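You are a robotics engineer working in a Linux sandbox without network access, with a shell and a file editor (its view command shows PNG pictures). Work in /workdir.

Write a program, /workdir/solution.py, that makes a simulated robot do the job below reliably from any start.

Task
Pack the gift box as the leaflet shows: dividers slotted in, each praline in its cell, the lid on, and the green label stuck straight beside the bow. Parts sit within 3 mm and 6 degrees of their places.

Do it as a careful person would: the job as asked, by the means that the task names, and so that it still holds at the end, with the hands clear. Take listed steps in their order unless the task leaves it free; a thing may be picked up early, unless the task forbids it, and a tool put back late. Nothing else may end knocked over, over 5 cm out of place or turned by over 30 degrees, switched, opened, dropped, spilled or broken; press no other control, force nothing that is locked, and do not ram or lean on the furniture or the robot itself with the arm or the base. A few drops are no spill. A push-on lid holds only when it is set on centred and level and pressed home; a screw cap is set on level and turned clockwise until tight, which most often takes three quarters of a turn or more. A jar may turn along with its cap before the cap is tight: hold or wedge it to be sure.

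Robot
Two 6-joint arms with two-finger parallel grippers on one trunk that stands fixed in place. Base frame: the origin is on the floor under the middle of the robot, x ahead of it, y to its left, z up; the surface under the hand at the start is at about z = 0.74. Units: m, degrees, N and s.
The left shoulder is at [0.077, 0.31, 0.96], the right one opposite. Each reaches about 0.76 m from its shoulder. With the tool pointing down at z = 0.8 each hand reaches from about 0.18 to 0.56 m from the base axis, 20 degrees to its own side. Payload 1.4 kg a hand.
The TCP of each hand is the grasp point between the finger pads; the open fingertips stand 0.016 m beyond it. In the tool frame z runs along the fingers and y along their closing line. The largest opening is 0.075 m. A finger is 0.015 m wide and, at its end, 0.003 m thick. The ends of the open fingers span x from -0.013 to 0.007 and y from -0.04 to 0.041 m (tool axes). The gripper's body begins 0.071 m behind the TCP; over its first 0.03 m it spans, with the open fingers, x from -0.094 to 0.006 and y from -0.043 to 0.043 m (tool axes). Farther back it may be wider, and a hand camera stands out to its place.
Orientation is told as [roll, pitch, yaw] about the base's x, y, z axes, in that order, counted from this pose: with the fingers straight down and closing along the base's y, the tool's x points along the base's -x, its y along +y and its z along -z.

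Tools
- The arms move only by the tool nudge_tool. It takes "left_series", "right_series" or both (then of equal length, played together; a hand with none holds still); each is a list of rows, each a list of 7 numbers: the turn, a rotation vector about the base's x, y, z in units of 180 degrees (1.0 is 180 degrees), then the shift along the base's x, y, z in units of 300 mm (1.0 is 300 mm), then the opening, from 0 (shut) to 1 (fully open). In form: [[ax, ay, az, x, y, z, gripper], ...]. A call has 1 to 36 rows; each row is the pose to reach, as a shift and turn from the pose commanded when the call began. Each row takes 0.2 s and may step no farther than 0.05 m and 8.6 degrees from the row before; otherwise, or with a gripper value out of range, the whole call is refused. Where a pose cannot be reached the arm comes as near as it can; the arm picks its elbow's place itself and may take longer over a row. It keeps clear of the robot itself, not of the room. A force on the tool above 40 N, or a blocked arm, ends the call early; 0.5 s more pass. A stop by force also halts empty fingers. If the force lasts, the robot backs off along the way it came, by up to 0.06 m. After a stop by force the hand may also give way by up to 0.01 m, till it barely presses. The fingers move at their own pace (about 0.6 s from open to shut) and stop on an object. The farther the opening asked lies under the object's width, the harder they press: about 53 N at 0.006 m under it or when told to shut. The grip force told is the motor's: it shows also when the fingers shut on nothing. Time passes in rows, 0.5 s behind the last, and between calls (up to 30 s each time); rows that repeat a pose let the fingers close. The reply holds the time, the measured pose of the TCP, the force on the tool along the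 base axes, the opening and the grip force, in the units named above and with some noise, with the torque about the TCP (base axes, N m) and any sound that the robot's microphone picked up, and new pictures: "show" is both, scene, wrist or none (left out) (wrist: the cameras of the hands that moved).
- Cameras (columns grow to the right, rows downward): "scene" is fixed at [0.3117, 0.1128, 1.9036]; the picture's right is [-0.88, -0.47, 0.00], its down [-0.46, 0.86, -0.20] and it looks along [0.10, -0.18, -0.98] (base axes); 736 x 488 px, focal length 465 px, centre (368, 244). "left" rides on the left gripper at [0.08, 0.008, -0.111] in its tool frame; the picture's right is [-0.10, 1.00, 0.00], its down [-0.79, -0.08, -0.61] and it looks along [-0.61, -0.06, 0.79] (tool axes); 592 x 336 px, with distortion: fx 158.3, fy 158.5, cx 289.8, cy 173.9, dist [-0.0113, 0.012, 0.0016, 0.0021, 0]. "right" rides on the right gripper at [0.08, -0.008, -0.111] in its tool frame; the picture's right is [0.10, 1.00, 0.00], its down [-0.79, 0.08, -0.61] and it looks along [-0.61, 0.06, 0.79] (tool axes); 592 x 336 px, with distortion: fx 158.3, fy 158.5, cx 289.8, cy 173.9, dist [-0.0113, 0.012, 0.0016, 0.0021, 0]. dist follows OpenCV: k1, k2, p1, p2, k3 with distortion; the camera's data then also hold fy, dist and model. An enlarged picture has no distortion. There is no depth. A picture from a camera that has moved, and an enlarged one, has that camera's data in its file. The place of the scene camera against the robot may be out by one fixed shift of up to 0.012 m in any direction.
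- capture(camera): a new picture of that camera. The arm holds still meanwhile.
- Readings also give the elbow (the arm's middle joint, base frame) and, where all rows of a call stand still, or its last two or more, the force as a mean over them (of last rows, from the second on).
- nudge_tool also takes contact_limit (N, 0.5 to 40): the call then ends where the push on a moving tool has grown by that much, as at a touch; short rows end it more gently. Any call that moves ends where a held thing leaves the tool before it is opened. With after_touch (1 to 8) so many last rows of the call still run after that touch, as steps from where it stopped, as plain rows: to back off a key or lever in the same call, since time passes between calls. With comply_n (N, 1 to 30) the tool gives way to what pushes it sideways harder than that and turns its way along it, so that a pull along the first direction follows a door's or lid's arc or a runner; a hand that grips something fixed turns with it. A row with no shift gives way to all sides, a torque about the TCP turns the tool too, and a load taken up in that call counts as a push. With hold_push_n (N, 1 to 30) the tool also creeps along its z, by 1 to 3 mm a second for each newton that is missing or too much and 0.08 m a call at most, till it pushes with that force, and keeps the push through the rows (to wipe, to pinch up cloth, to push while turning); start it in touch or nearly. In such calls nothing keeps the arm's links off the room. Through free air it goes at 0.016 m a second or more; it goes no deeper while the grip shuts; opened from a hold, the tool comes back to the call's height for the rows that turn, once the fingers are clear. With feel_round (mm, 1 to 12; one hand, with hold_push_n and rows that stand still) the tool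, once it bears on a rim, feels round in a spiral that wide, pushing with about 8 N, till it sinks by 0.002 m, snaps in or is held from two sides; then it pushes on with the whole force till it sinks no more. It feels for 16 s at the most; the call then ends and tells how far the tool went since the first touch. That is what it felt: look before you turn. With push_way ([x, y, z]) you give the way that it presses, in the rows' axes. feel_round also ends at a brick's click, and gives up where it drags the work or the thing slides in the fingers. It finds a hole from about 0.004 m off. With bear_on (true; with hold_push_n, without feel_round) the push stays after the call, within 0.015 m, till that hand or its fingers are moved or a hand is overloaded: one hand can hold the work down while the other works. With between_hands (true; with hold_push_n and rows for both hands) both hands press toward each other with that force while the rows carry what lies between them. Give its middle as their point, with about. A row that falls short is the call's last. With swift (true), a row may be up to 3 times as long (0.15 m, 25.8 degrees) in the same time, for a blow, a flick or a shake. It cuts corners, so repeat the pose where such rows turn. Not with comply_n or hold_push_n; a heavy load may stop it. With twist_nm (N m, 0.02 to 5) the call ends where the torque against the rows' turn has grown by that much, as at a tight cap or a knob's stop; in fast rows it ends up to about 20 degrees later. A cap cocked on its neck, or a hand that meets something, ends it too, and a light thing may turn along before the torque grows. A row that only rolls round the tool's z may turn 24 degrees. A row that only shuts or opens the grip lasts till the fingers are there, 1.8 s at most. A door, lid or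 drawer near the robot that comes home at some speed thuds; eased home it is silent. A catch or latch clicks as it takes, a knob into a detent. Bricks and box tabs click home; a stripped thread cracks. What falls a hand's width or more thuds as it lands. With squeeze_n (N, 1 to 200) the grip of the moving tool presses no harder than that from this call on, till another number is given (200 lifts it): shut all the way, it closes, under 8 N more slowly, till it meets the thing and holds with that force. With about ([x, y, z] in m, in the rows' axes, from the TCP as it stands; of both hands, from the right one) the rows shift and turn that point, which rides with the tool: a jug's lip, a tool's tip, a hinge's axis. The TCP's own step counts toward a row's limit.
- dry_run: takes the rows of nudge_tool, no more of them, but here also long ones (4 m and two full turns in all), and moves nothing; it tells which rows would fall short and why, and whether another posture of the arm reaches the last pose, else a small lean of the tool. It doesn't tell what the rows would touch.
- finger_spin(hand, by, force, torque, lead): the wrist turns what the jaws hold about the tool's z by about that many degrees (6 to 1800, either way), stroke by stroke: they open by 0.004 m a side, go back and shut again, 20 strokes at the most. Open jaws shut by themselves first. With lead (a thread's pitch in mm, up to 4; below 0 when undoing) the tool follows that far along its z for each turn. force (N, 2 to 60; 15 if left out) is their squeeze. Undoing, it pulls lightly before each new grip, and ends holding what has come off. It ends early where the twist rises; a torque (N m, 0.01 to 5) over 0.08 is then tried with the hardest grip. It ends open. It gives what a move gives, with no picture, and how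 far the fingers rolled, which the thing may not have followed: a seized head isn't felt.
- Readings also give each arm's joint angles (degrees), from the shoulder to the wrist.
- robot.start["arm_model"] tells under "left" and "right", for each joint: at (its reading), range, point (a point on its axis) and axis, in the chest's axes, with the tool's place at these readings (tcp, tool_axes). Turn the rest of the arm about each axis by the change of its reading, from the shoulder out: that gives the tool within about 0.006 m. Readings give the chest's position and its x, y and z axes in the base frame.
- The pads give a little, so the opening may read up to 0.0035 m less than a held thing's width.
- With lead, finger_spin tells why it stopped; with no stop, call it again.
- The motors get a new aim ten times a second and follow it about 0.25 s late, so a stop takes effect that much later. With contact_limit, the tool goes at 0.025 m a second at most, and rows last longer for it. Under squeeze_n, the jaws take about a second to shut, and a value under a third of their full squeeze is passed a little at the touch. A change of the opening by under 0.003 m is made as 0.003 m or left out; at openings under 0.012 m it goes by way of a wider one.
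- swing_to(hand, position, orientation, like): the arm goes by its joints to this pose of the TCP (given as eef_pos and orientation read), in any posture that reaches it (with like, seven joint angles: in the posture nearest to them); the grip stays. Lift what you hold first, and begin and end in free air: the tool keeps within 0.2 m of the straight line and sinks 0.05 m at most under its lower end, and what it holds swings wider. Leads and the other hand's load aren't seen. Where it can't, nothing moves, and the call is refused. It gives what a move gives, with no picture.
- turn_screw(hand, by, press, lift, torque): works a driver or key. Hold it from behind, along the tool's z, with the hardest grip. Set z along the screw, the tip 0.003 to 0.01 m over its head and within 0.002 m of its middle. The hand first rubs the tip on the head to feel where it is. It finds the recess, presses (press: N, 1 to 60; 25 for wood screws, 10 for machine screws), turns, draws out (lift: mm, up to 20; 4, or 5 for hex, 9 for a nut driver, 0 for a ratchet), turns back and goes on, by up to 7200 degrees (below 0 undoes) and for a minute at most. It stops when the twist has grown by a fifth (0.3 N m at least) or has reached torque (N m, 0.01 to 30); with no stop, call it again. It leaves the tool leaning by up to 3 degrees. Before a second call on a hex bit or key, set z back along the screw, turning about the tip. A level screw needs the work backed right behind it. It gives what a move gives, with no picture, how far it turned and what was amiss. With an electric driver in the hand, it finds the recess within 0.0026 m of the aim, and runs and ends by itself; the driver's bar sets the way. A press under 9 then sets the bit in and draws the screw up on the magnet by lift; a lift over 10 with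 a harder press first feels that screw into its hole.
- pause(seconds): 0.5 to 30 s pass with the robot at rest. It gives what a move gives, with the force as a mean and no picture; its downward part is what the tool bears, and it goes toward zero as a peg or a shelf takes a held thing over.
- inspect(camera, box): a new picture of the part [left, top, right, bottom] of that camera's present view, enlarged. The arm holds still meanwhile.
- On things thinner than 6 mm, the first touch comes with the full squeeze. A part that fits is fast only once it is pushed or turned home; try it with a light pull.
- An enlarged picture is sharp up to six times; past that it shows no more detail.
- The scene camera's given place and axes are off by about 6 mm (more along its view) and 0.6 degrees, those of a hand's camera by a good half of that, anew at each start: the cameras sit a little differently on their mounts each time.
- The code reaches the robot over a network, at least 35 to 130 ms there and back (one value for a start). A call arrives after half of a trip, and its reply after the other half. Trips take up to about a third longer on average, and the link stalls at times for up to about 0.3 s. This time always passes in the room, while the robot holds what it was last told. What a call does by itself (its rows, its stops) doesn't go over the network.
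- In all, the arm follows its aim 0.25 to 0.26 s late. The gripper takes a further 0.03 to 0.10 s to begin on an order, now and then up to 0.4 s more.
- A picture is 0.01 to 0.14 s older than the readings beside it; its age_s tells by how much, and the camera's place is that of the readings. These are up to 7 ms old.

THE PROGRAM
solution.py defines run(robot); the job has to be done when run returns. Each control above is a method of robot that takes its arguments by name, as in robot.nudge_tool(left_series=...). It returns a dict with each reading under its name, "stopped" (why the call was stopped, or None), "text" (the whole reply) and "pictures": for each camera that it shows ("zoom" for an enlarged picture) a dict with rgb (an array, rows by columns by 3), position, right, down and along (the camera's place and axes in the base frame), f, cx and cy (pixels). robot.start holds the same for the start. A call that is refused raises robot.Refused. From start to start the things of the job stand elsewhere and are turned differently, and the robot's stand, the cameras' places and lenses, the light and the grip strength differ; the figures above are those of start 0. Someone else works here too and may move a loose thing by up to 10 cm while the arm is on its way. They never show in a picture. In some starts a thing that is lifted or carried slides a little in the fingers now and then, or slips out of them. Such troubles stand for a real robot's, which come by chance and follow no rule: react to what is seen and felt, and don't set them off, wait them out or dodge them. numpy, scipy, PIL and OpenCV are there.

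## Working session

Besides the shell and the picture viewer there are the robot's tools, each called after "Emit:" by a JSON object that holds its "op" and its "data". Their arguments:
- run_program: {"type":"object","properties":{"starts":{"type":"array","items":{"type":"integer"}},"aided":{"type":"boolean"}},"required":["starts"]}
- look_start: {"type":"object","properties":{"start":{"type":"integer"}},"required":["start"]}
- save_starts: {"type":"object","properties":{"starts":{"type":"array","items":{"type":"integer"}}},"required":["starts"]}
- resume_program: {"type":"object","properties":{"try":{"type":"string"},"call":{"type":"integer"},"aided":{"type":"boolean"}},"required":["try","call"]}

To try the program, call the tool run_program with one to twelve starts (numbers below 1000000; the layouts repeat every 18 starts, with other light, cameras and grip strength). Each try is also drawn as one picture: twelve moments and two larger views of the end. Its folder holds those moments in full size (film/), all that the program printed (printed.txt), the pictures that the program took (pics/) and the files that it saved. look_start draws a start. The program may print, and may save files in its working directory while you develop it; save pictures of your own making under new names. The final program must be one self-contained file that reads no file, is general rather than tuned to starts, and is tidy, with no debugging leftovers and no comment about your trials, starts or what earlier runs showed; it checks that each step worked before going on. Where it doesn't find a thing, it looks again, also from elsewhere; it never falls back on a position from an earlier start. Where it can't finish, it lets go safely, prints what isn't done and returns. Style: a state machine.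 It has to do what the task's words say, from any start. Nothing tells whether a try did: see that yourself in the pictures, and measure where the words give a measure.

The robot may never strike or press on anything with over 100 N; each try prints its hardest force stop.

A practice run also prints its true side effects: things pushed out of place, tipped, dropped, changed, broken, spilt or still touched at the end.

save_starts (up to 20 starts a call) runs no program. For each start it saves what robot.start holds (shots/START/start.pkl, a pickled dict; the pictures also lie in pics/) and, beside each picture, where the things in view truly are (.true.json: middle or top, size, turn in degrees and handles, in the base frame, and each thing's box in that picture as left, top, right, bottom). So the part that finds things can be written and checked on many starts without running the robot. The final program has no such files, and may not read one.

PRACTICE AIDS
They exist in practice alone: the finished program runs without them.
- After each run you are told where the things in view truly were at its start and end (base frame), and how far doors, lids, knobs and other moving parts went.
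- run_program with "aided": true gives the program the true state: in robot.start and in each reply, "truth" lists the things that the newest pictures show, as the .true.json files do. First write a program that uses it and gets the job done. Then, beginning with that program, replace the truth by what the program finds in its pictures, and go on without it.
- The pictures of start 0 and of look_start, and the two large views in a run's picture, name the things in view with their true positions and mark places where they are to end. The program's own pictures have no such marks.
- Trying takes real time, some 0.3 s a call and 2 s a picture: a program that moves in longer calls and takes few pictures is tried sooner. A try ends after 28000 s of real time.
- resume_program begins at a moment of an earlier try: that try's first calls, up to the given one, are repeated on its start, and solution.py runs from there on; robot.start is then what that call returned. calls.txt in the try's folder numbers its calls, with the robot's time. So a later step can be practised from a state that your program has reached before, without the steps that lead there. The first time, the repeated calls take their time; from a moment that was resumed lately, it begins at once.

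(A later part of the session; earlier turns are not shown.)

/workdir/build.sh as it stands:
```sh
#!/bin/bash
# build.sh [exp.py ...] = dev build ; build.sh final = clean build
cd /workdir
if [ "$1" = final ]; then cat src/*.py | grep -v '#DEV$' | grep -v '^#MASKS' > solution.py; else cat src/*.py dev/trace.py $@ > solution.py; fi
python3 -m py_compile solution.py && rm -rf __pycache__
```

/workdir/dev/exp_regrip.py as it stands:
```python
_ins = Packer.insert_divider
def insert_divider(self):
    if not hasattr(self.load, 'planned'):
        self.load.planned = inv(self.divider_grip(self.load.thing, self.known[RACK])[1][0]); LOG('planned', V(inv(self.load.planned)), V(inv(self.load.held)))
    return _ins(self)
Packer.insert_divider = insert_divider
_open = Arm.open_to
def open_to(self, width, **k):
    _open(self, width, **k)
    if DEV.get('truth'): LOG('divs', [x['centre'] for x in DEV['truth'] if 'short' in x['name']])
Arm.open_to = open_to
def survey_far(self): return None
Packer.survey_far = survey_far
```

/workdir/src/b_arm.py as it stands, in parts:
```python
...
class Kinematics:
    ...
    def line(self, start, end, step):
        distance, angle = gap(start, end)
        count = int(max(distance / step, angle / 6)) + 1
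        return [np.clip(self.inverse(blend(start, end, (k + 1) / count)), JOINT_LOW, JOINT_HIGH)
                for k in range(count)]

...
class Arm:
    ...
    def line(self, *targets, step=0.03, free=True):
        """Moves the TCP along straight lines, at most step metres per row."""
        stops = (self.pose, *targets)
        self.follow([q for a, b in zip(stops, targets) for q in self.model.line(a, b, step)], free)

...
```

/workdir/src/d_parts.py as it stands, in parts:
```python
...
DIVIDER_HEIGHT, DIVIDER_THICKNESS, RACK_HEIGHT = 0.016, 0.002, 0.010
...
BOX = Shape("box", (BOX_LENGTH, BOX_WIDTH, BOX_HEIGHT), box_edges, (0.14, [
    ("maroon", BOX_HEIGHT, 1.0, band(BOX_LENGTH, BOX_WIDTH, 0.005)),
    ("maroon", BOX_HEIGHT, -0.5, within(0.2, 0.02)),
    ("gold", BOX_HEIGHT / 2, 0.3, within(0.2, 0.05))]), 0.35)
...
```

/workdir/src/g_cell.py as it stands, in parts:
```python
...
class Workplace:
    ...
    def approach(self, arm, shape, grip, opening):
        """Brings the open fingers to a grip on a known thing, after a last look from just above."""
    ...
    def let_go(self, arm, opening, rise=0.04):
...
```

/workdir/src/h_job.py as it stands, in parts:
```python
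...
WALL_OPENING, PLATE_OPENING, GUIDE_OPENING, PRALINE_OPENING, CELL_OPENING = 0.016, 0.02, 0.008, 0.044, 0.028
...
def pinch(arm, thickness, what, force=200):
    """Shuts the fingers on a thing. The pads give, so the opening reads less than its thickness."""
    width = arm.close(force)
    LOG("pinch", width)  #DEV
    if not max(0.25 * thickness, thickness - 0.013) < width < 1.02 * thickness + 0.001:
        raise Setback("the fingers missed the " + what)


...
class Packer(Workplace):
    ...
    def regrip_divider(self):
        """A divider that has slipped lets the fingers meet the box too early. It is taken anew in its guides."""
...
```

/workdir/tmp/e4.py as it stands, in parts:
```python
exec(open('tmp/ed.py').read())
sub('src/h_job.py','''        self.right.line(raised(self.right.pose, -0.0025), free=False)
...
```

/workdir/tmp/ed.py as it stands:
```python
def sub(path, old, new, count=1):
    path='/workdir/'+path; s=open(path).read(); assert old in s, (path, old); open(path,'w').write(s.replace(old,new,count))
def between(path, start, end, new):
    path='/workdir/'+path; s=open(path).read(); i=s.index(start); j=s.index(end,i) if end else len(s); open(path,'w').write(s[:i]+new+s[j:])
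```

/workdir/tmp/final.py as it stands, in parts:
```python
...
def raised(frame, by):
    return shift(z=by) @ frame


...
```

```bash
cd /workdir; sed -n 1,362p src/h_job.py
```

```text
# ---------------------------------------------------------------------------- the job

WORK_POSE = (0.355, -0.16, 150)
SHOW_POINT, STAGE = (0.37, -0.15, 0.855), (0.31, 0.03)
WALL_OPENING, PLATE_OPENING, GUIDE_OPENING, PRALINE_OPENING, CELL_OPENING = 0.016, 0.02, 0.008, 0.044, 0.028
DIVIDER_GRIP, CELL_GRIP, PRALINE_SQUEEZE = 0.0085, 0.012, 3
LABEL_OPENING, DAB_OPENING, LABEL_SLOPE, GENTLE_SQUEEZE = 0.03, 0.022, 25, 6
# The fingers draw the label back by this much as they leave it.
LABEL_CREEP = 0.0009
# The height of the label's far edge if it did not bend, how far short of its place, and the error to stop at.
LABEL_STEPS = ((-0.002, 0.001, 0), (-0.006, 0.0012, 0), (-0.009, 0.0008, 0.0007),
               (-0.009, 0, 0.0007), (-0.009, 0, 0.001), (-0.009, 0, 0.0015), (-0.009, 0, 0.002))
EASY_REACH = 0.66
ATTEMPTS = 10


def pinch(arm, thickness, what, force=200):
    """Shuts the fingers on a thing. The pads give, so the opening reads less than its thickness."""
    width = arm.close(force)
    LOG("pinch", width)  #DEV
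    if not max(0.25 * thickness, thickness - 0.013) < width < 1.02 * thickness + 0.001:
        raise Setback("the fingers missed the " + what)


def lookout(arm, praline, grip):
    """The pose above a grip from which a praline is measured. The camera must not see it too flat."""
    return raised(grounded(praline.pose) @ grip, max(0.03, 0.09 - (grip @ arm.mount)[2, 3]))


def seat_of(praline):
    """The cell in which a praline in the box's frame stands upright, if there is one."""
    for cell in CELLS:
        off = praline.pose[:3, 3] - cell.pose[:3, 3]
        if np.abs(off[:2]).max() < 0.007 and off[2] < 0.008 and tilt_of(praline.lean) < 25:
            return cell
    return None


def cell_grips(height):
    """The grips that fit into a cell, each with its cost."""
    return [(abs(tilt - 15) / 20, round_grip(direction, tilt, height))
            for direction, tilt in product((-90, 90), (5, 10, 15, 20, 25))]


def righting(held):
    """How to set down a praline that is held like this: (cost, the hand's tilt).

    One that cannot be brought near enough to upright is first laid on its side.
    """
    tilts = np.arange(-35, 51)
    uprights = -held[::2, 2] @ [np.sin(np.radians(tilts)), np.cos(np.radians(tilts))]
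    leans = np.degrees(np.arccos(np.clip(uprights, -1, 1)))
    costs = np.where(leans < STEADY_LEAN, leans / 20, 3 + np.abs(leans - 90) / 20) + np.abs(tilts - 15) / 400
    return costs.min() + 2 * abs(held[1, 2]), tilts[costs.argmin()]


class Packer(Workplace):
    """The states of the job. Each does one step, checks it and returns the next state."""

    def __init__(self, robot):
        super().__init__(robot)
        self.box_place = self.rack_home = self.label_place = self.lost = None
        self.rack_pulled = self.closed = self.label_laid = self.labelled = False
        self.unchecked, self.attempt, self.failed, self.tries = [], [], [], Counter()
        self.drift = np.zeros(2)

    def undone(self):
        """The steps of the leaflet that are still to do."""
        steps = [("slot in a divider", divider in self.slotted) for divider in DIVIDERS]
        steps += [("pack a %s praline" % cell.kind.name, cell in self.packed) for cell in CELLS]
        steps += [("put the lid on", self.closed), ("stick the label on", self.labelled)]
        return [step for step, done in steps if not done]

    def start(self):
        for arm in (self.left, self.right):
            arm.swing(resting_pose(arm))
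        self.parked = {"left", "right"}
        return self.choose

    def choose(self):
        """Goes on with what a hand holds, or else with the first thing that is not done."""
        self.attempt = []
        if self.missing and not (self.load and self.load.thing is self.missing):
            return self.look_again
        if self.load:
            if isinstance(self.load.thing, Praline):
                return self.stage_praline if self.load.goal is None else self.place_praline
            return {BOX: self.set_box, LID: self.set_lid, **dict.fromkeys(DIVIDERS, self.show_divider),
                    LABEL: self.leave_label if self.label_laid else self.aim_label}[self.load.thing]
        for wanted, state in ((not self.right.calibrated, self.calibrate_right),
                              (LID not in self.known and not self.closed, self.survey_near),
                              (self.unchecked, self.check_praline),
                              (self.lost, self.search_praline),
                              (PACKAGE in self.known and not self.closed, self.check_lid),
                              (self.box_astray(), self.take_box),
                              (not self.left.calibrated, self.calibrate_left),
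                              (len(self.slotted) < len(DIVIDERS), self.take_divider),
                              (LABEL not in self.known and not self.closed, self.survey_far),
                              (len(self.packed) < len(CELLS), self.take_praline),
                              (not self.closed, self.take_lid),
                              (not self.labelled, self.press_label if self.label_laid else self.take_label)):
            if wanted:
                return state
        return self.finish

    def recover(self):
        """Lifts the hands off the work after a setback, but for one that would tear at the lid by the label."""
        self.failed += self.attempt
        for arm in (self.right, self.left):
            if arm.name not in self.parked and not (self.label_laid and self.load and self.load.arm is arm):
                arm.send([arm.command] * 4)
                if self.load and self.load.arm is arm and not self.load.present:
                    self.note_loss()
                if arm.grip == 0 and not (self.load and self.load.arm is arm):
                    arm.open_to(arm.opening + 0.004)
                arm.line(raised(arm.pose, np.clip(0.83 - arm.pose[2, 3], 0.005, 0.05)), step=0.006, free=False)
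            arm.anchor()
        return self.choose

    def note_loss(self):
        """Notes where to look for what has slipped out of the fingers. It may have moved packed pralines."""
        thing, frame, self.load = self.load.thing, self.load.pose, None
        if thing in (BOX, LID):
            self.unchecked += self.packed
            self.known[thing], self.missing = at((*frame[:2, 3], TABLE), level(frame)), thing
        elif isinstance(thing, Praline):
            self.lost = thing, frame[:3, 3]

    def look_again(self):
        self.find(self.missing)
        return self.choose

    def finish(self):
        """Sets down what a hand still holds, clears the hands away and tells what is not done."""
        if self.load:
            load, spot = self.load, self.free_spot(self.load)
            self.travel(load.arm, load.tool(raised(spot, 0.02)))
            load.arm.line(load.tool(spot), step=0.004, free=False)
            self.let_go(load.arm, load.width + 0.012)
        for arm in (self.right, self.left):
            self.park(arm)

    def free_spot(self, load):
        """A place on the table with room for what a hand holds."""
        solids, arm, height = self.solids(load.thing), load.arm, TABLE + DISPENSER_HEIGHT * (load.thing is LABEL)
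        frames = [(np.hypot(x - load.pose[0, 3], y - load.pose[1, 3]), at((x, y, height), level(load.pose)))
                  for x, y in product(np.arange(0.25, 0.6, 0.04), np.arange(-0.4, 0.45, 0.04))]
        return cheapest(frames, lambda frame: self.cost(arm, load.tool(raised(frame, 0.01)), PLATE_OPENING, solids[1:])
                        + crowding(clearance(frame, footprint(load.thing), solids[1:]), 0.02), "set the part down")

    # ------------------------------------------------------------------------ getting ready

    def calibrate_right(self):
        self.calibrate(self.right)
        return self.choose

    def calibrate_left(self):
        self.calibrate(self.left)
        return self.choose

    def survey_near(self):
        self.rack_home = self.find(RACK)
        for point in ((0.3, -0.03), (0.46, 0.0)):
            self.note_pralines(self.overview(self.right, point))
        self.find(LID)
        return self.choose

    def survey_far(self):
        self.find(LABEL)
        for point in LOOKOUTS[Praline][:4]:
            self.note_pralines(self.overview(self.left, point))
        LOG([(p.kind.name[0], V(p.pose)[:2]) for p in self.loose])  #DEV
        return self.choose

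    def box_astray(self):
        """Whether the open box is still to be brought to its working place, or has left it."""
        if self.box_place is None or BOX not in self.known:
            return not self.closed
        distance, angle = gap(self.known[BOX], self.box_place)
        return distance > 0.035 or angle > 12

    def take_box(self):
        """Takes the box by a wall to carry it to a free place that suits both arms."""
        arm, box, solids = self.right, self.known[BOX], self.solids(BOX)
        x, y, yaw = WORK_POSE
        places = [(norm([dx / 0.04, dy / 0.05, turn / 20]) ** 2, pose((x + dx, y + dy, TABLE), UP * (yaw + turn)))
                  for dx in np.arange(-0.015, 0.05, 0.015) for dy in np.arange(-0.06, 0.1, 0.015)
                  for turn in range(-10, 31, 10)]
        obstacles, nearest_cell = self.solids(BOX, *self.packed)[1:], CELLS[5].pose @ round_grip(-90, 15, CELL_GRIP)
        place = cheapest(places, lambda frame: 3 * crowding(clearance(frame, footprint(BOX), obstacles), 0.05)
                         + self.cell_cost(frame @ nearest_cell), "find room for the box")
        spots, depth, flips = ((0,), 0.007, (0,)) if self.slotted else ((-PITCH / 2, PITCH / 2), 0.012, (0, 180))
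        walls = [shift(y=side * (BOX_WIDTH - WALL) / 2) for side in (-1, 1)]
        grips = [(tilt / 60, wall @ plate_grip(along, BOX_HEIGHT - depth, tilt, turn), place @ rot_z(flip))
                 for wall, along, tilt, turn, flip in product(walls, spots, range(0, 41, 10), (0, 180), flips)]
        grip, goal = cheapest(grips, lambda grip, goal: sum(self.cost(arm, frame @ grip, WALL_OPENING, solids, 0.004)
                                                            for frame in (box, goal)), "take the box")
        self.approach(arm, BOX, grip, WALL_OPENING)
        pinch(arm, WALL, "box")
        self.load, self.box_place = Load(arm, BOX, inv(grip), goal), place
        return self.set_box

    def set_box(self):
        arm, load = self.right, self.load
        self.travel(arm, load.tool(raised(load.goal, 0.012)), 0.79)
        self.known[BOX] = load.pose
        self.measure(arm, BOX)
        arm.line(load.goal @ inv(self.known[BOX]) @ arm.pose, step=0.004, free=False)
        self.known[BOX] = self.box_place
        self.let_go(arm, WALL_OPENING)
        self.unchecked += self.packed
        self.measure(arm, BOX)
        return self.choose

    # ------------------------------------------------------------------------ dividers

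    def divider_grip(self, divider, rack):
        """The best way to move a divider: (cost, (grip, its place in the box's frame))."""
        arm, box, solids = self.right, self.known[BOX], self.solids(divider)
        spots = (-PITCH / 2, PITCH / 2) if divider is LONG_DIVIDER else (-0.016, -0.012, 0.012, 0.016)
        grips = [(tilt, plate_grip(along, DIVIDER_GRIP, tilt, turn))
                 for along, tilt, turn in product(spots, range(-10, 36, 5), (0, 180))]
        options = [(abs(tilt) / 40 + arm.model.strain(rack @ divider.slot @ grip), grip, divider.place @ rot_z(flip))
                   for tilt, grip in grips for flip in (0, 180)]
        return best_of(options, lambda grip, place: self.cost(arm, box @ place @ grip, GUIDE_OPENING, solids, 0.005))

    def take_divider(self):
        """Draws the next divider out of the rack; a rack that was pulled near is first pushed back with it."""
        arm, divider, rack = self.right, DIVIDERS[len(self.slotted)], self.known[RACK]
        push_back = self.rack_pulled and divider is not LONG_DIVIDER
        cost, way = self.divider_grip(divider, self.rack_home if push_back else rack)
        LOG("divider", round(cost, 2))  #DEV
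        if cost > 2 and push_back:
            self.rack_home = blend(self.rack_home, rack, 0.25)
            raise Setback("the rack cannot be pushed all the way back")
        if cost > 2:
            return self.pull_rack
        grip, place = way
        self.approach(arm, RACK, divider.slot @ grip, PLATE_OPENING)
        pinch(arm, DIVIDER_THICKNESS, "divider")
        if push_back:
            self.slide_rack(self.rack_home)
            self.rack_pulled = False
        self.load = Load(arm, divider, inv(grip), place)
        arm.line(raised(arm.pose, 0.012), step=0.003, free=False)
        return self.show_divider

    def slide_rack(self, goal):
        """Slides the rack by the divider in the fingers. The arm yields to its friction, so it aims further."""
        arm, aim = self.right, self.right.pose
        held = inv(aim) @ self.known[RACK]
        for _ in range(4):
            left = (goal[:3, 3] - self.known[RACK][:3, 3]) * (1, 1, 0)
            LOG("rack left", left * 1e3, arm.readings["right_ft_force"])  #DEV
            if norm(left) < 0.007:
                break
            aim = pose(left) @ aim
            if gap(aim, pose(left) @ arm.pose)[0] > 0.025:
                break
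            arm.line(aim, step=0.005, free=False)
            self.known[RACK] = arm.pose @ held
            self.measure(arm, RACK)
        arm.line(arm.pose, free=False)

    def pull_rack(self):
        """Pulls the rack by a short divider, just far enough to bring the next divider within reach."""
        arm, rack, solids = self.right, level(self.known[RACK]), self.solids(RACK)[1:]
        wanted, *others = DIVIDERS[len(self.slotted):]
        ways = [(other, *self.divider_grip(other, rack)) for other in others]
        grip = cheapest([(cost + 30 * abs(other.slot[1, 3]), other.slot @ way[0]) for other, cost, way in ways if way],
                        lambda _: 0, "reach the rack")
        goals = [(np.hypot(x, y) / 0.1, rack @ shift(x, y))
                 for x, y in product(np.arange(-0.12, -0.02, 0.015), np.arange(-0.06, 0.07, 0.02))]

        def cost(goal):
            return (self.divider_grip(wanted, goal @ shift(0.008))[0] + arm.model.strain(goal @ grip)
                    + crowding(clearance(goal, footprint(RACK), solids), 0.02))
        goal = cheapest(goals, cost, "bring the rack within reach")
        LOG("pull", V(inv(rack) @ goal))  #DEV
        self.approach(arm, RACK, grip, PLATE_OPENING)
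        pinch(arm, DIVIDER_THICKNESS, "divider")
        self.rack_pulled = wanted is LONG_DIVIDER
        self.slide_rack(goal)
        self.let_go(arm, PLATE_OPENING)
        self.measure(arm, RACK)
        return self.choose

    def show_divider(self):
        """The left camera measures from the side how the divider sits in the right hand."""
        arm, eye, load, divider = self.right, self.left, self.load, self.load.thing
        point = np.array(SHOW_POINT)
        sideways = [(0, load.tool(pose(point, UP * (eye.model.azimuth(point) + turn)))) for turn in (-90, 90)]
        self.travel(arm, cheapest(sideways, arm.model.strain, "show a divider"))
        self.travel(eye, eye.facing(point, 64) @ shift(0.035, 0, -0.15), alone=False)
        view = eye.look(apply(load.pose, cuboid(*divider.size)), 0.02)
        plate = track(view, divider.edges, load.pose, (0.01, 0.006, 0.01, 1, 10, 2), (40, 24, 12, 6, 3, 2))
        fingers = track(view, pinching_edges, at(load.tool(plate.pose)[:3, 3], arm.pose),
                        (0.008, 0.0003, 0.008, 0.2, 1, 0.2), (20, 12, 6, 3, 2))
        grip = inv(plate.pose) @ fingers.pose
        LOG("shown %.2f %.2f" % (plate.share, fingers.share), V(grip @ load.held), V(inv(arm.pose) @ fingers.pose))  #DEV
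        if min(plate.share, fingers.share) < 0.5:
            raise Setback("the divider is not seen clearly in the fingers")
        load.held = inv(at(grip[:3, 3] * (1, 0, 1), rot_y(rotation_vector(grip @ load.held)[1]) @ inv(load.held)))
        return self.insert_divider

    def insert_divider(self):
        """Dips one end under the rim, feels the wall with it and slides the divider down into its guides."""
        arm, load, divider = self.right, self.load, self.load.thing
        way = np.sign(apply(inv(load.held), arm.mount[:3, 3])[0])
        outward = -np.sign(apply(inv(self.known[BOX] @ load.goal), arm.model.shoulder)[1])
        rise, dip, clear, press = (14, 5, -7, 4.5) if divider is LONG_DIVIDER else (6.5, 3, -4, 2.5)

        def tool(push, depth, rise=0, side=0):
            """Millimetres: the leading end's push and depth under the rim, the other end's rise, the side step."""
            end = shift(way * (divider.length / 2 + push / 1e3), outward * side / 1e3, BOX_HEIGHT - FLOOR - depth / 1e3)
            slant = rot_y(way * np.degrees(rise / 1e3 / divider.length))
            return load.tool(self.known[BOX] @ load.goal @ end @ slant @ shift(-way * divider.length / 2))

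        def standing():
            return (inv(self.known[BOX] @ load.goal) @ load.pose)[:3, 3]
        if divider is LONG_DIVIDER:
            self.hover(arm, BOX, lambda: tool(40, -25, rise))
        self.hover(arm, BOX, lambda: tool(clear, -12, rise))
        arm.settle(tool(clear, -5, rise), 0.0008)
        arm.line(*(tool(push, dip, rise) for push in (clear, 2.5, press)), tool(press, 6, 2), step=0.002, free=False)
        self.measure(arm, BOX)
        push = way * standing()[0] * 1e3 - 0.3
        # Pressing down bends the arm outward, so the divider enters the guides' funnels from the inner side.
        arm.settle(tool(push, 7, side=-0.7), 0.0006, 0.001, 4)
        LOG("entered", V(inv(self.known[BOX] @ load.goal) @ load.pose), way, outward)  #DEV
        if standing()[2] > 0.023:
            raise Setback("a divider rests on the box's rim")
        arm.line(tool(push, 12, side=-0.7), tool(push, 19, side=0.7), step=0.0008, free=False)
        LOG("swept", V(inv(self.known[BOX] @ load.goal) @ load.pose), arm.readings["right_ft_force"])  #DEV
        for depth, allowed in ((22, 0.008), (30, 0.004)):
            arm.line(tool(push, depth), step=0.003, free=False)
            LOG("height", V(inv(self.known[BOX] @ load.goal) @ load.pose), arm.readings["right_ft_force"])  #DEV
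            if standing()[2] > allowed:
                slid, turned = gap(inv(load.held), inv(load.planned))
                if standing()[2] < 0.012 and (slid > 0.003 or turned > 5):
                    return self.regrip_divider
                raise Setback("a divider stands %.0f mm high" % (standing()[2] * 1e3))
        self.let_go(arm, GUIDE_OPENING)
        self.slotted.append(divider)
        return self.choose

    def regrip_divider(self):
        """A divider that has slipped lets the fingers meet the box too early. It is taken anew in its guides."""
        arm, load = self.right, self.load
        target = raised(self.known[BOX] @ load.goal, 0.003) @ inv(load.planned)
        arm.line(arm.pose, free=False)
        arm.open_to(GUIDE_OPENING)
        arm.line(raised(target, 0.005), target, step=0.003)
        arm.settle(target, 0.001, 0.001, 4)
        pinch(arm, DIVIDER_THICKNESS, "divider")
        load.held = load.planned
        raise Setback("a divider had slipped in the fingers")

    # ------------------------------------------------------------------------ pralines
```

```bash
cd /workdir; cat > tmp/e1.py <<'EOF'
exec(open('tmp/ed.py').read())
between('src/h_job.py','    def regrip_divider(self):','    # ------------------------------------------------------------------------ pralines','''    def press_divider(self):
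        """A divider that has slipped lets the fingers meet the box too early. It is taken anew and pressed home."""
        arm, load = self.right, self.load
        grip = load.goal @ inv(load.planned)
        arm.line(arm.pose, free=False)
        self.let_go(arm, GUIDE_OPENING)
        self.slotted.append(load.thing)
        self.approach(arm, BOX, raised(grip, 0.004), PLATE_OPENING)
        pinch(arm, DIVIDER_THICKNESS, "divider")
        arm.line(raised(arm.pose, -0.006), step=0.002, free=False)
        self.let_go(arm, GUIDE_OPENING)
        return self.choose

''')
sub('src/h_job.py','return self.regrip_divider','return self.press_divider')
EOF
cat tmp/ed.py; python tmp/e1.py; sed -n 345,366p src/h_job.py; ./build.sh dev/exp_regrip.py; cat src/b_arm.py | sed -n 95,247p
```

```text
def sub(path, old, new, count=1):
    path='/workdir/'+path; s=open(path).read(); assert old in s, (path, old); open(path,'w').write(s.replace(old,new,count))
def between(path, start, end, new):
    path='/workdir/'+path; s=open(path).read(); i=s.index(start); j=s.index(end,i) if end else len(s); open(path,'w').write(s[:i]+new+s[j:])
        self.let_go(arm, GUIDE_OPENING)
        self.slotted.append(divider)
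        return self.choose

    def press_divider(self):
        """A divider that has slipped lets the fingers meet the box too early. It is taken anew and pressed home."""
        arm, load = self.right, self.load
        grip = load.goal @ inv(load.planned)
        arm.line(arm.pose, free=False)
        self.let_go(arm, GUIDE_OPENING)
        self.slotted.append(load.thing)
        self.approach(arm, BOX, raised(grip, 0.004), PLATE_OPENING)
        pinch(arm, DIVIDER_THICKNESS, "divider")
        arm.line(raised(arm.pose, -0.006), step=0.002, free=False)
        self.let_go(arm, GUIDE_OPENING)
        return self.choose

    # ------------------------------------------------------------------------ pralines

    def cell_cost(self, tool):
        """What it costs the right hand to work in a cell, which may lie near the robot's base."""
        return self.cost(self.right, tool, CELL_OPENING, [ROBOT_BASE])
        self.gains = np.ones(3)
        self.grip = min(1.0, self.opening / FULL_OPENING)
        self.lead = {1: FRICTION_BAND.copy(), -1: -FRICTION_BAND}

    @property
    def reading(self):
        roll, pitch, yaw = self.readings[self.name + "_orientation"]
        return at(self.readings[self.name + "_eef_pos"],
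                  rot_z(yaw) @ rot_y(pitch) @ rot_x(roll) @ FINGERS_DOWN)

    @property
    def joints(self):
        return self.stated.inverse(self.reading) + self.offsets

    @property
    def pose(self):
        return self.model.forward(self.joints)

    @property
    def opening(self):
        return self.readings[self.name + "_opening"]

    @property
    def slack(self):
        """The command's offset at which no joint is pushed either way."""
        return (self.lead[1] + self.lead[-1]) / 2

    def send(self, commands, **options):
        """Plays commanded poses, split up to fit the row limits."""
        poses, last = [], self.command
        for target in commands:
            distance, angle = gap(last, target)
            count = int(max(distance / 0.048, angle / 8.3)) + 1
            poses += [blend(last, target, (k + 1) / count) for k in range(count)]
            last = target
        for first in range(0, len(poses), 36):
            part = poses[first:first + 36]
            rows = [[*rotation_vector(p @ inv(self.command)) / 180,
                     *(p[:3, 3] - self.command[:3, 3]) / 0.3, self.grip] for p in part]
            reply = self.robot.nudge_tool(**{self.name + "_series": np.array(rows).tolist()}, **options)
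            self.readings.update(reply)
            self.command = part[-1]
            if reply["stopped"]:
                self.command = self.reading
                self.lead = {1: FRICTION_BAND.copy(), -1: -FRICTION_BAND}
                raise Setback(reply["stopped"])
            if "out of reach" in reply["text"]:
                self.command = self.reading
                self.anchor()
                if gap(self.reading, poses[-1])[0] > 0.03:
                    raise Setback("the %s hand does not get to its place" % self.name)
                break

    def follow(self, path, free=True):
        """Follows a path of joint angles and eases off. In free air it learns from where it came to rest."""
        last, way, commands = self.joints, np.zeros(6), []
        for q in path:
            moving = np.abs(q - last) > 0.06
            way = np.where(moving, np.sign(q - last), way)
            last = np.where(moving, q, last)
            leads = np.where(way > 0, self.lead[1], np.where(way < 0, self.lead[-1], self.slack))
            commands.append(last + leads)
        commands += [commands[-1]] * 2 + [last + self.slack]
        self.send([self.stated.forward(np.clip(q - self.offsets, JOINT_LOW, JOINT_HIGH)) for q in commands])
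        lesson = np.clip(0.5 * (last - self.joints), -0.25, 0.25) * free
        for sign in (1, -1):
            learned = self.lead[sign] + np.where(way == sign, lesson, 0)
            self.lead[sign] = sign * np.clip(sign * learned, 0.4 * FRICTION_BAND, 1.9 * FRICTION_BAND)

    def line(self, *targets, step=0.03, free=True):
        """Moves the TCP along straight lines, at most step metres per row."""
        stops = (self.pose, *targets)
        self.follow([q for a, b in zip(stops, targets) for q in self.model.line(a, b, step)], free)

    def creep(self, target, step=0.003, joints=ALL_BUT_ELBOW, tip=(0, 0, 0)):
        """A short, slow and exact move of a point of the tool. The elbow, which sticks and jumps, stays as it is."""
        start, q, path = self.pose, self.joints, []
        count = int(gap(start, target)[0] / step) + 1
        for k in range(count):
            q = self.model.nearest(blend(start, target, (k + 1) / count), q, joints, tip=tip)
            path.append(q)
        self.follow(path)

    def settle(self, target, sideways=0.0005, height=0.0015, tries=8):
        """Repeats small corrections, each with the smoothest joints that can make it, ever less strictly."""
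        for count in range(tries):
            ease = 1 + max(count - 2, 0) / 3
            off = target[:3, 3] - self.pose[:3, 3]
            turn = rotation_vector(target @ inv(self.pose))
            LOG("  settle", off * 1e3, turn)  #DEV
            if norm(turn[:2]) > 1.3 * ease or norm(off) > 0.008:
                self.line(target, step=0.01)
            elif max(abs(off[2]) / height, norm(off[:2]) / sideways, abs(turn[2]) / 0.3) > ease:
                smooth = self.model.nearest(target, self.joints, SMOOTH_JOINTS, 0.05)
                if abs(self.model.forward(smooth)[2, 3] - target[2, 3]) < height * ease:
                    self.follow([smooth])
                else:
                    self.creep(target)
            else:
                break

    def ease(self, target, tip):
        """Brings a point of the tool to its place with no risk of a jump. The tool may tilt a little."""
        for tolerance in (0.0004, 0.0004, 0.0005, 0.0006, 0.0008, 0.001):
            LOG("  ease", (apply(target, tip) - apply(self.pose, tip)) * 1e3, rotation_vector(target @ inv(self.pose)))  #DEV
            if norm((apply(target, tip) - apply(self.pose, tip)) * (1, 1, 0.5)) < tolerance:
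                break
            self.creep(target, 0.005, SMOOTH_JOINTS, tip)

    def swing(self, target):
        """Goes by the joints, in free air."""
        joints = self.model.inverse(target) - self.offsets
        command = self.stated.forward(joints)
        turn = command @ inv(FINGERS_DOWN)
        angles = np.degrees([np.arctan2(turn[2, 1], turn[2, 2]), -np.arcsin(turn[2, 0]),
                             np.arctan2(turn[1, 0], turn[0, 0])])
        self.readings.update(self.robot.swing_to(
            hand=self.name, position=command[:3, 3].tolist(), orientation=angles.tolist(),
            like=np.insert(joints, 2, 0).tolist()))
        self.command = command

    def anchor(self):
        """A stop shifts the commands of both arms. A swing on the spot gives this one a known command."""
        with suppress(self.robot.Refused):
            self.swing(self.pose)

    def open_to(self, width, **options):
        self.grip = float(np.clip(width / FULL_OPENING, 0, 1))
        self.send([self.command], **options)

    def close(self, force=200):
        """Shuts the fingers and returns the width at which they stop."""
        self.open_to(0, squeeze_n=force)
        return self.opening

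    def facing(self, point, tilt, turn=0.0):
        """The tool at a point, leaning away from the shoulder and rolled round its own axis."""
        return at(point, rot_z(self.model.azimuth(point)) @ rot_y(-tilt) @ rot_z(turn) @ FINGERS_DOWN)

    def look(self, points, border=0.01):
        """An enlarged picture of the hand camera that takes in these points."""
        seen = apply(inv(self.pose @ self.mount), points).reshape(-1, 3)
        depth = np.maximum(seen[:, 2:], 0.05)
        pixels = seen[:, :2] / depth * self.lens["f"] + [self.lens["cx"], self.lens["cy"]]
        size, margin = np.array(self.lens["rgb"].shape[1::-1]), border * self.lens["f"] / depth
        low, high = (pixels - margin).min(0), (pixels + margin).max(0)
        half = size / 2 * np.clip(((high - low) / size).max(), 1 / 5, 0.9)
        middle = np.clip((low + high) / 2, half, size - half)
        box = np.r_[middle - half, middle + half].round().astype(int).tolist()
        picture = self.robot.inspect(camera=self.name, box=box)["pictures"]["zoom"]
        joints = self.stated.inverse(stated_camera(picture) @ inv(self.stated_mount)) + self.offsets
        tool = self.model.forward(joints)
        return View(picture, tool @ self.mount, tool, self.opening, self.gains)
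```

Emit:
{"op": "resume_program", "data": {"try": "060_start507", "call": 240, "aided": true}}

```text
start 507: the program ran to its end; ended at 590 s after 27 calls; force stops 0; side effects: none; picture: runs/062_start507/film.png
truly, at the start (base frame, m): praline box middle [0.392, -0.178, 0.756], turned -106.0 degrees; long divider middle [0.469, -0.505, 0.752], turned -114.0 degrees; short divider middle [0.433, -0.38, 0.752], turned -24.0 degrees; short divider middle [0.413, -0.425, 0.752], turned -24.0 degrees; short divider middle [0.393, -0.471, 0.752], turned -24.0 degrees; short divider middle [0.373, -0.517, 0.752], turned -24.0 degrees; short divider middle [0.352, -0.563, 0.752], turned -24.0 degrees; dark dome praline middle [0.488, 0.115, 0.756], turned 54.0 degrees; dark dome praline middle [0.478, 0.056, 0.756], turned -87.0 degrees; white nut praline middle [0.602, 0.215, 0.754], turned -90.0 degrees; white nut praline middle [0.665, 0.145, 0.749], turned -52.0 degrees; square milk praline middle [0.488, 0.216, 0.755], turned -90.0 degrees; square milk praline middle [0.488, 0.159, 0.755], turned -90.0 degrees; pink fluted praline middle [0.545, 0.102, 0.756], turned -90.0 degrees; pink fluted praline middle [0.57, 0.031, 0.756], turned -173.0 degrees; green pistachio praline middle [0.64, 0.085, 0.753], turned 68.0 degrees
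truly, at the end (base frame, m): praline box middle [0.361, -0.161, 0.756], turned 153.0 degrees; long divider middle [0.361, -0.16, 0.753], turned 153.0 degrees; short divider middle [0.431, -0.196, 0.753], turned 63.0 degrees; short divider middle [0.396, -0.179, 0.753], turned 63.0 degrees; short divider middle [0.361, -0.161, 0.753], turned 63.0 degrees; short divider middle [0.326, -0.142, 0.753], turned 63.0 degrees; short divider middle [0.291, -0.124, 0.752], turned 63.0 degrees; dark dome praline middle [0.488, 0.115, 0.756], turned 54.0 degrees; dark dome praline middle [0.478, 0.056, 0.756], turned -87.0 degrees; white nut praline middle [0.602, 0.215, 0.754], turned -90.0 degrees; white nut praline middle [0.665, 0.145, 0.749], turned -52.0 degrees; square milk praline middle [0.488, 0.216, 0.755], turned -90.0 degrees; square milk praline middle [0.488, 0.159, 0.755], turned -90.0 degrees; pink fluted praline middle [0.545, 0.102, 0.756], turned -90.0 degrees; pink fluted praline middle [0.57, 0.031, 0.756], turned -173.0 degrees; green pistachio praline middle [0.64, 0.085, 0.753], turned 68.0 degrees
Not done: pack a dark dome praline (2 times), pack a white nut praline (2 times), pack a square milk praline (2 times), pack a pink fluted praline (2 times), pack a green pistachio praline (2 times), pack a red dome praline (2 times), put the lid on, stick the label on
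```

```bash
cd /workdir; rm -f dev/resume.txt; ./build.sh
```

```text
(no output)
```

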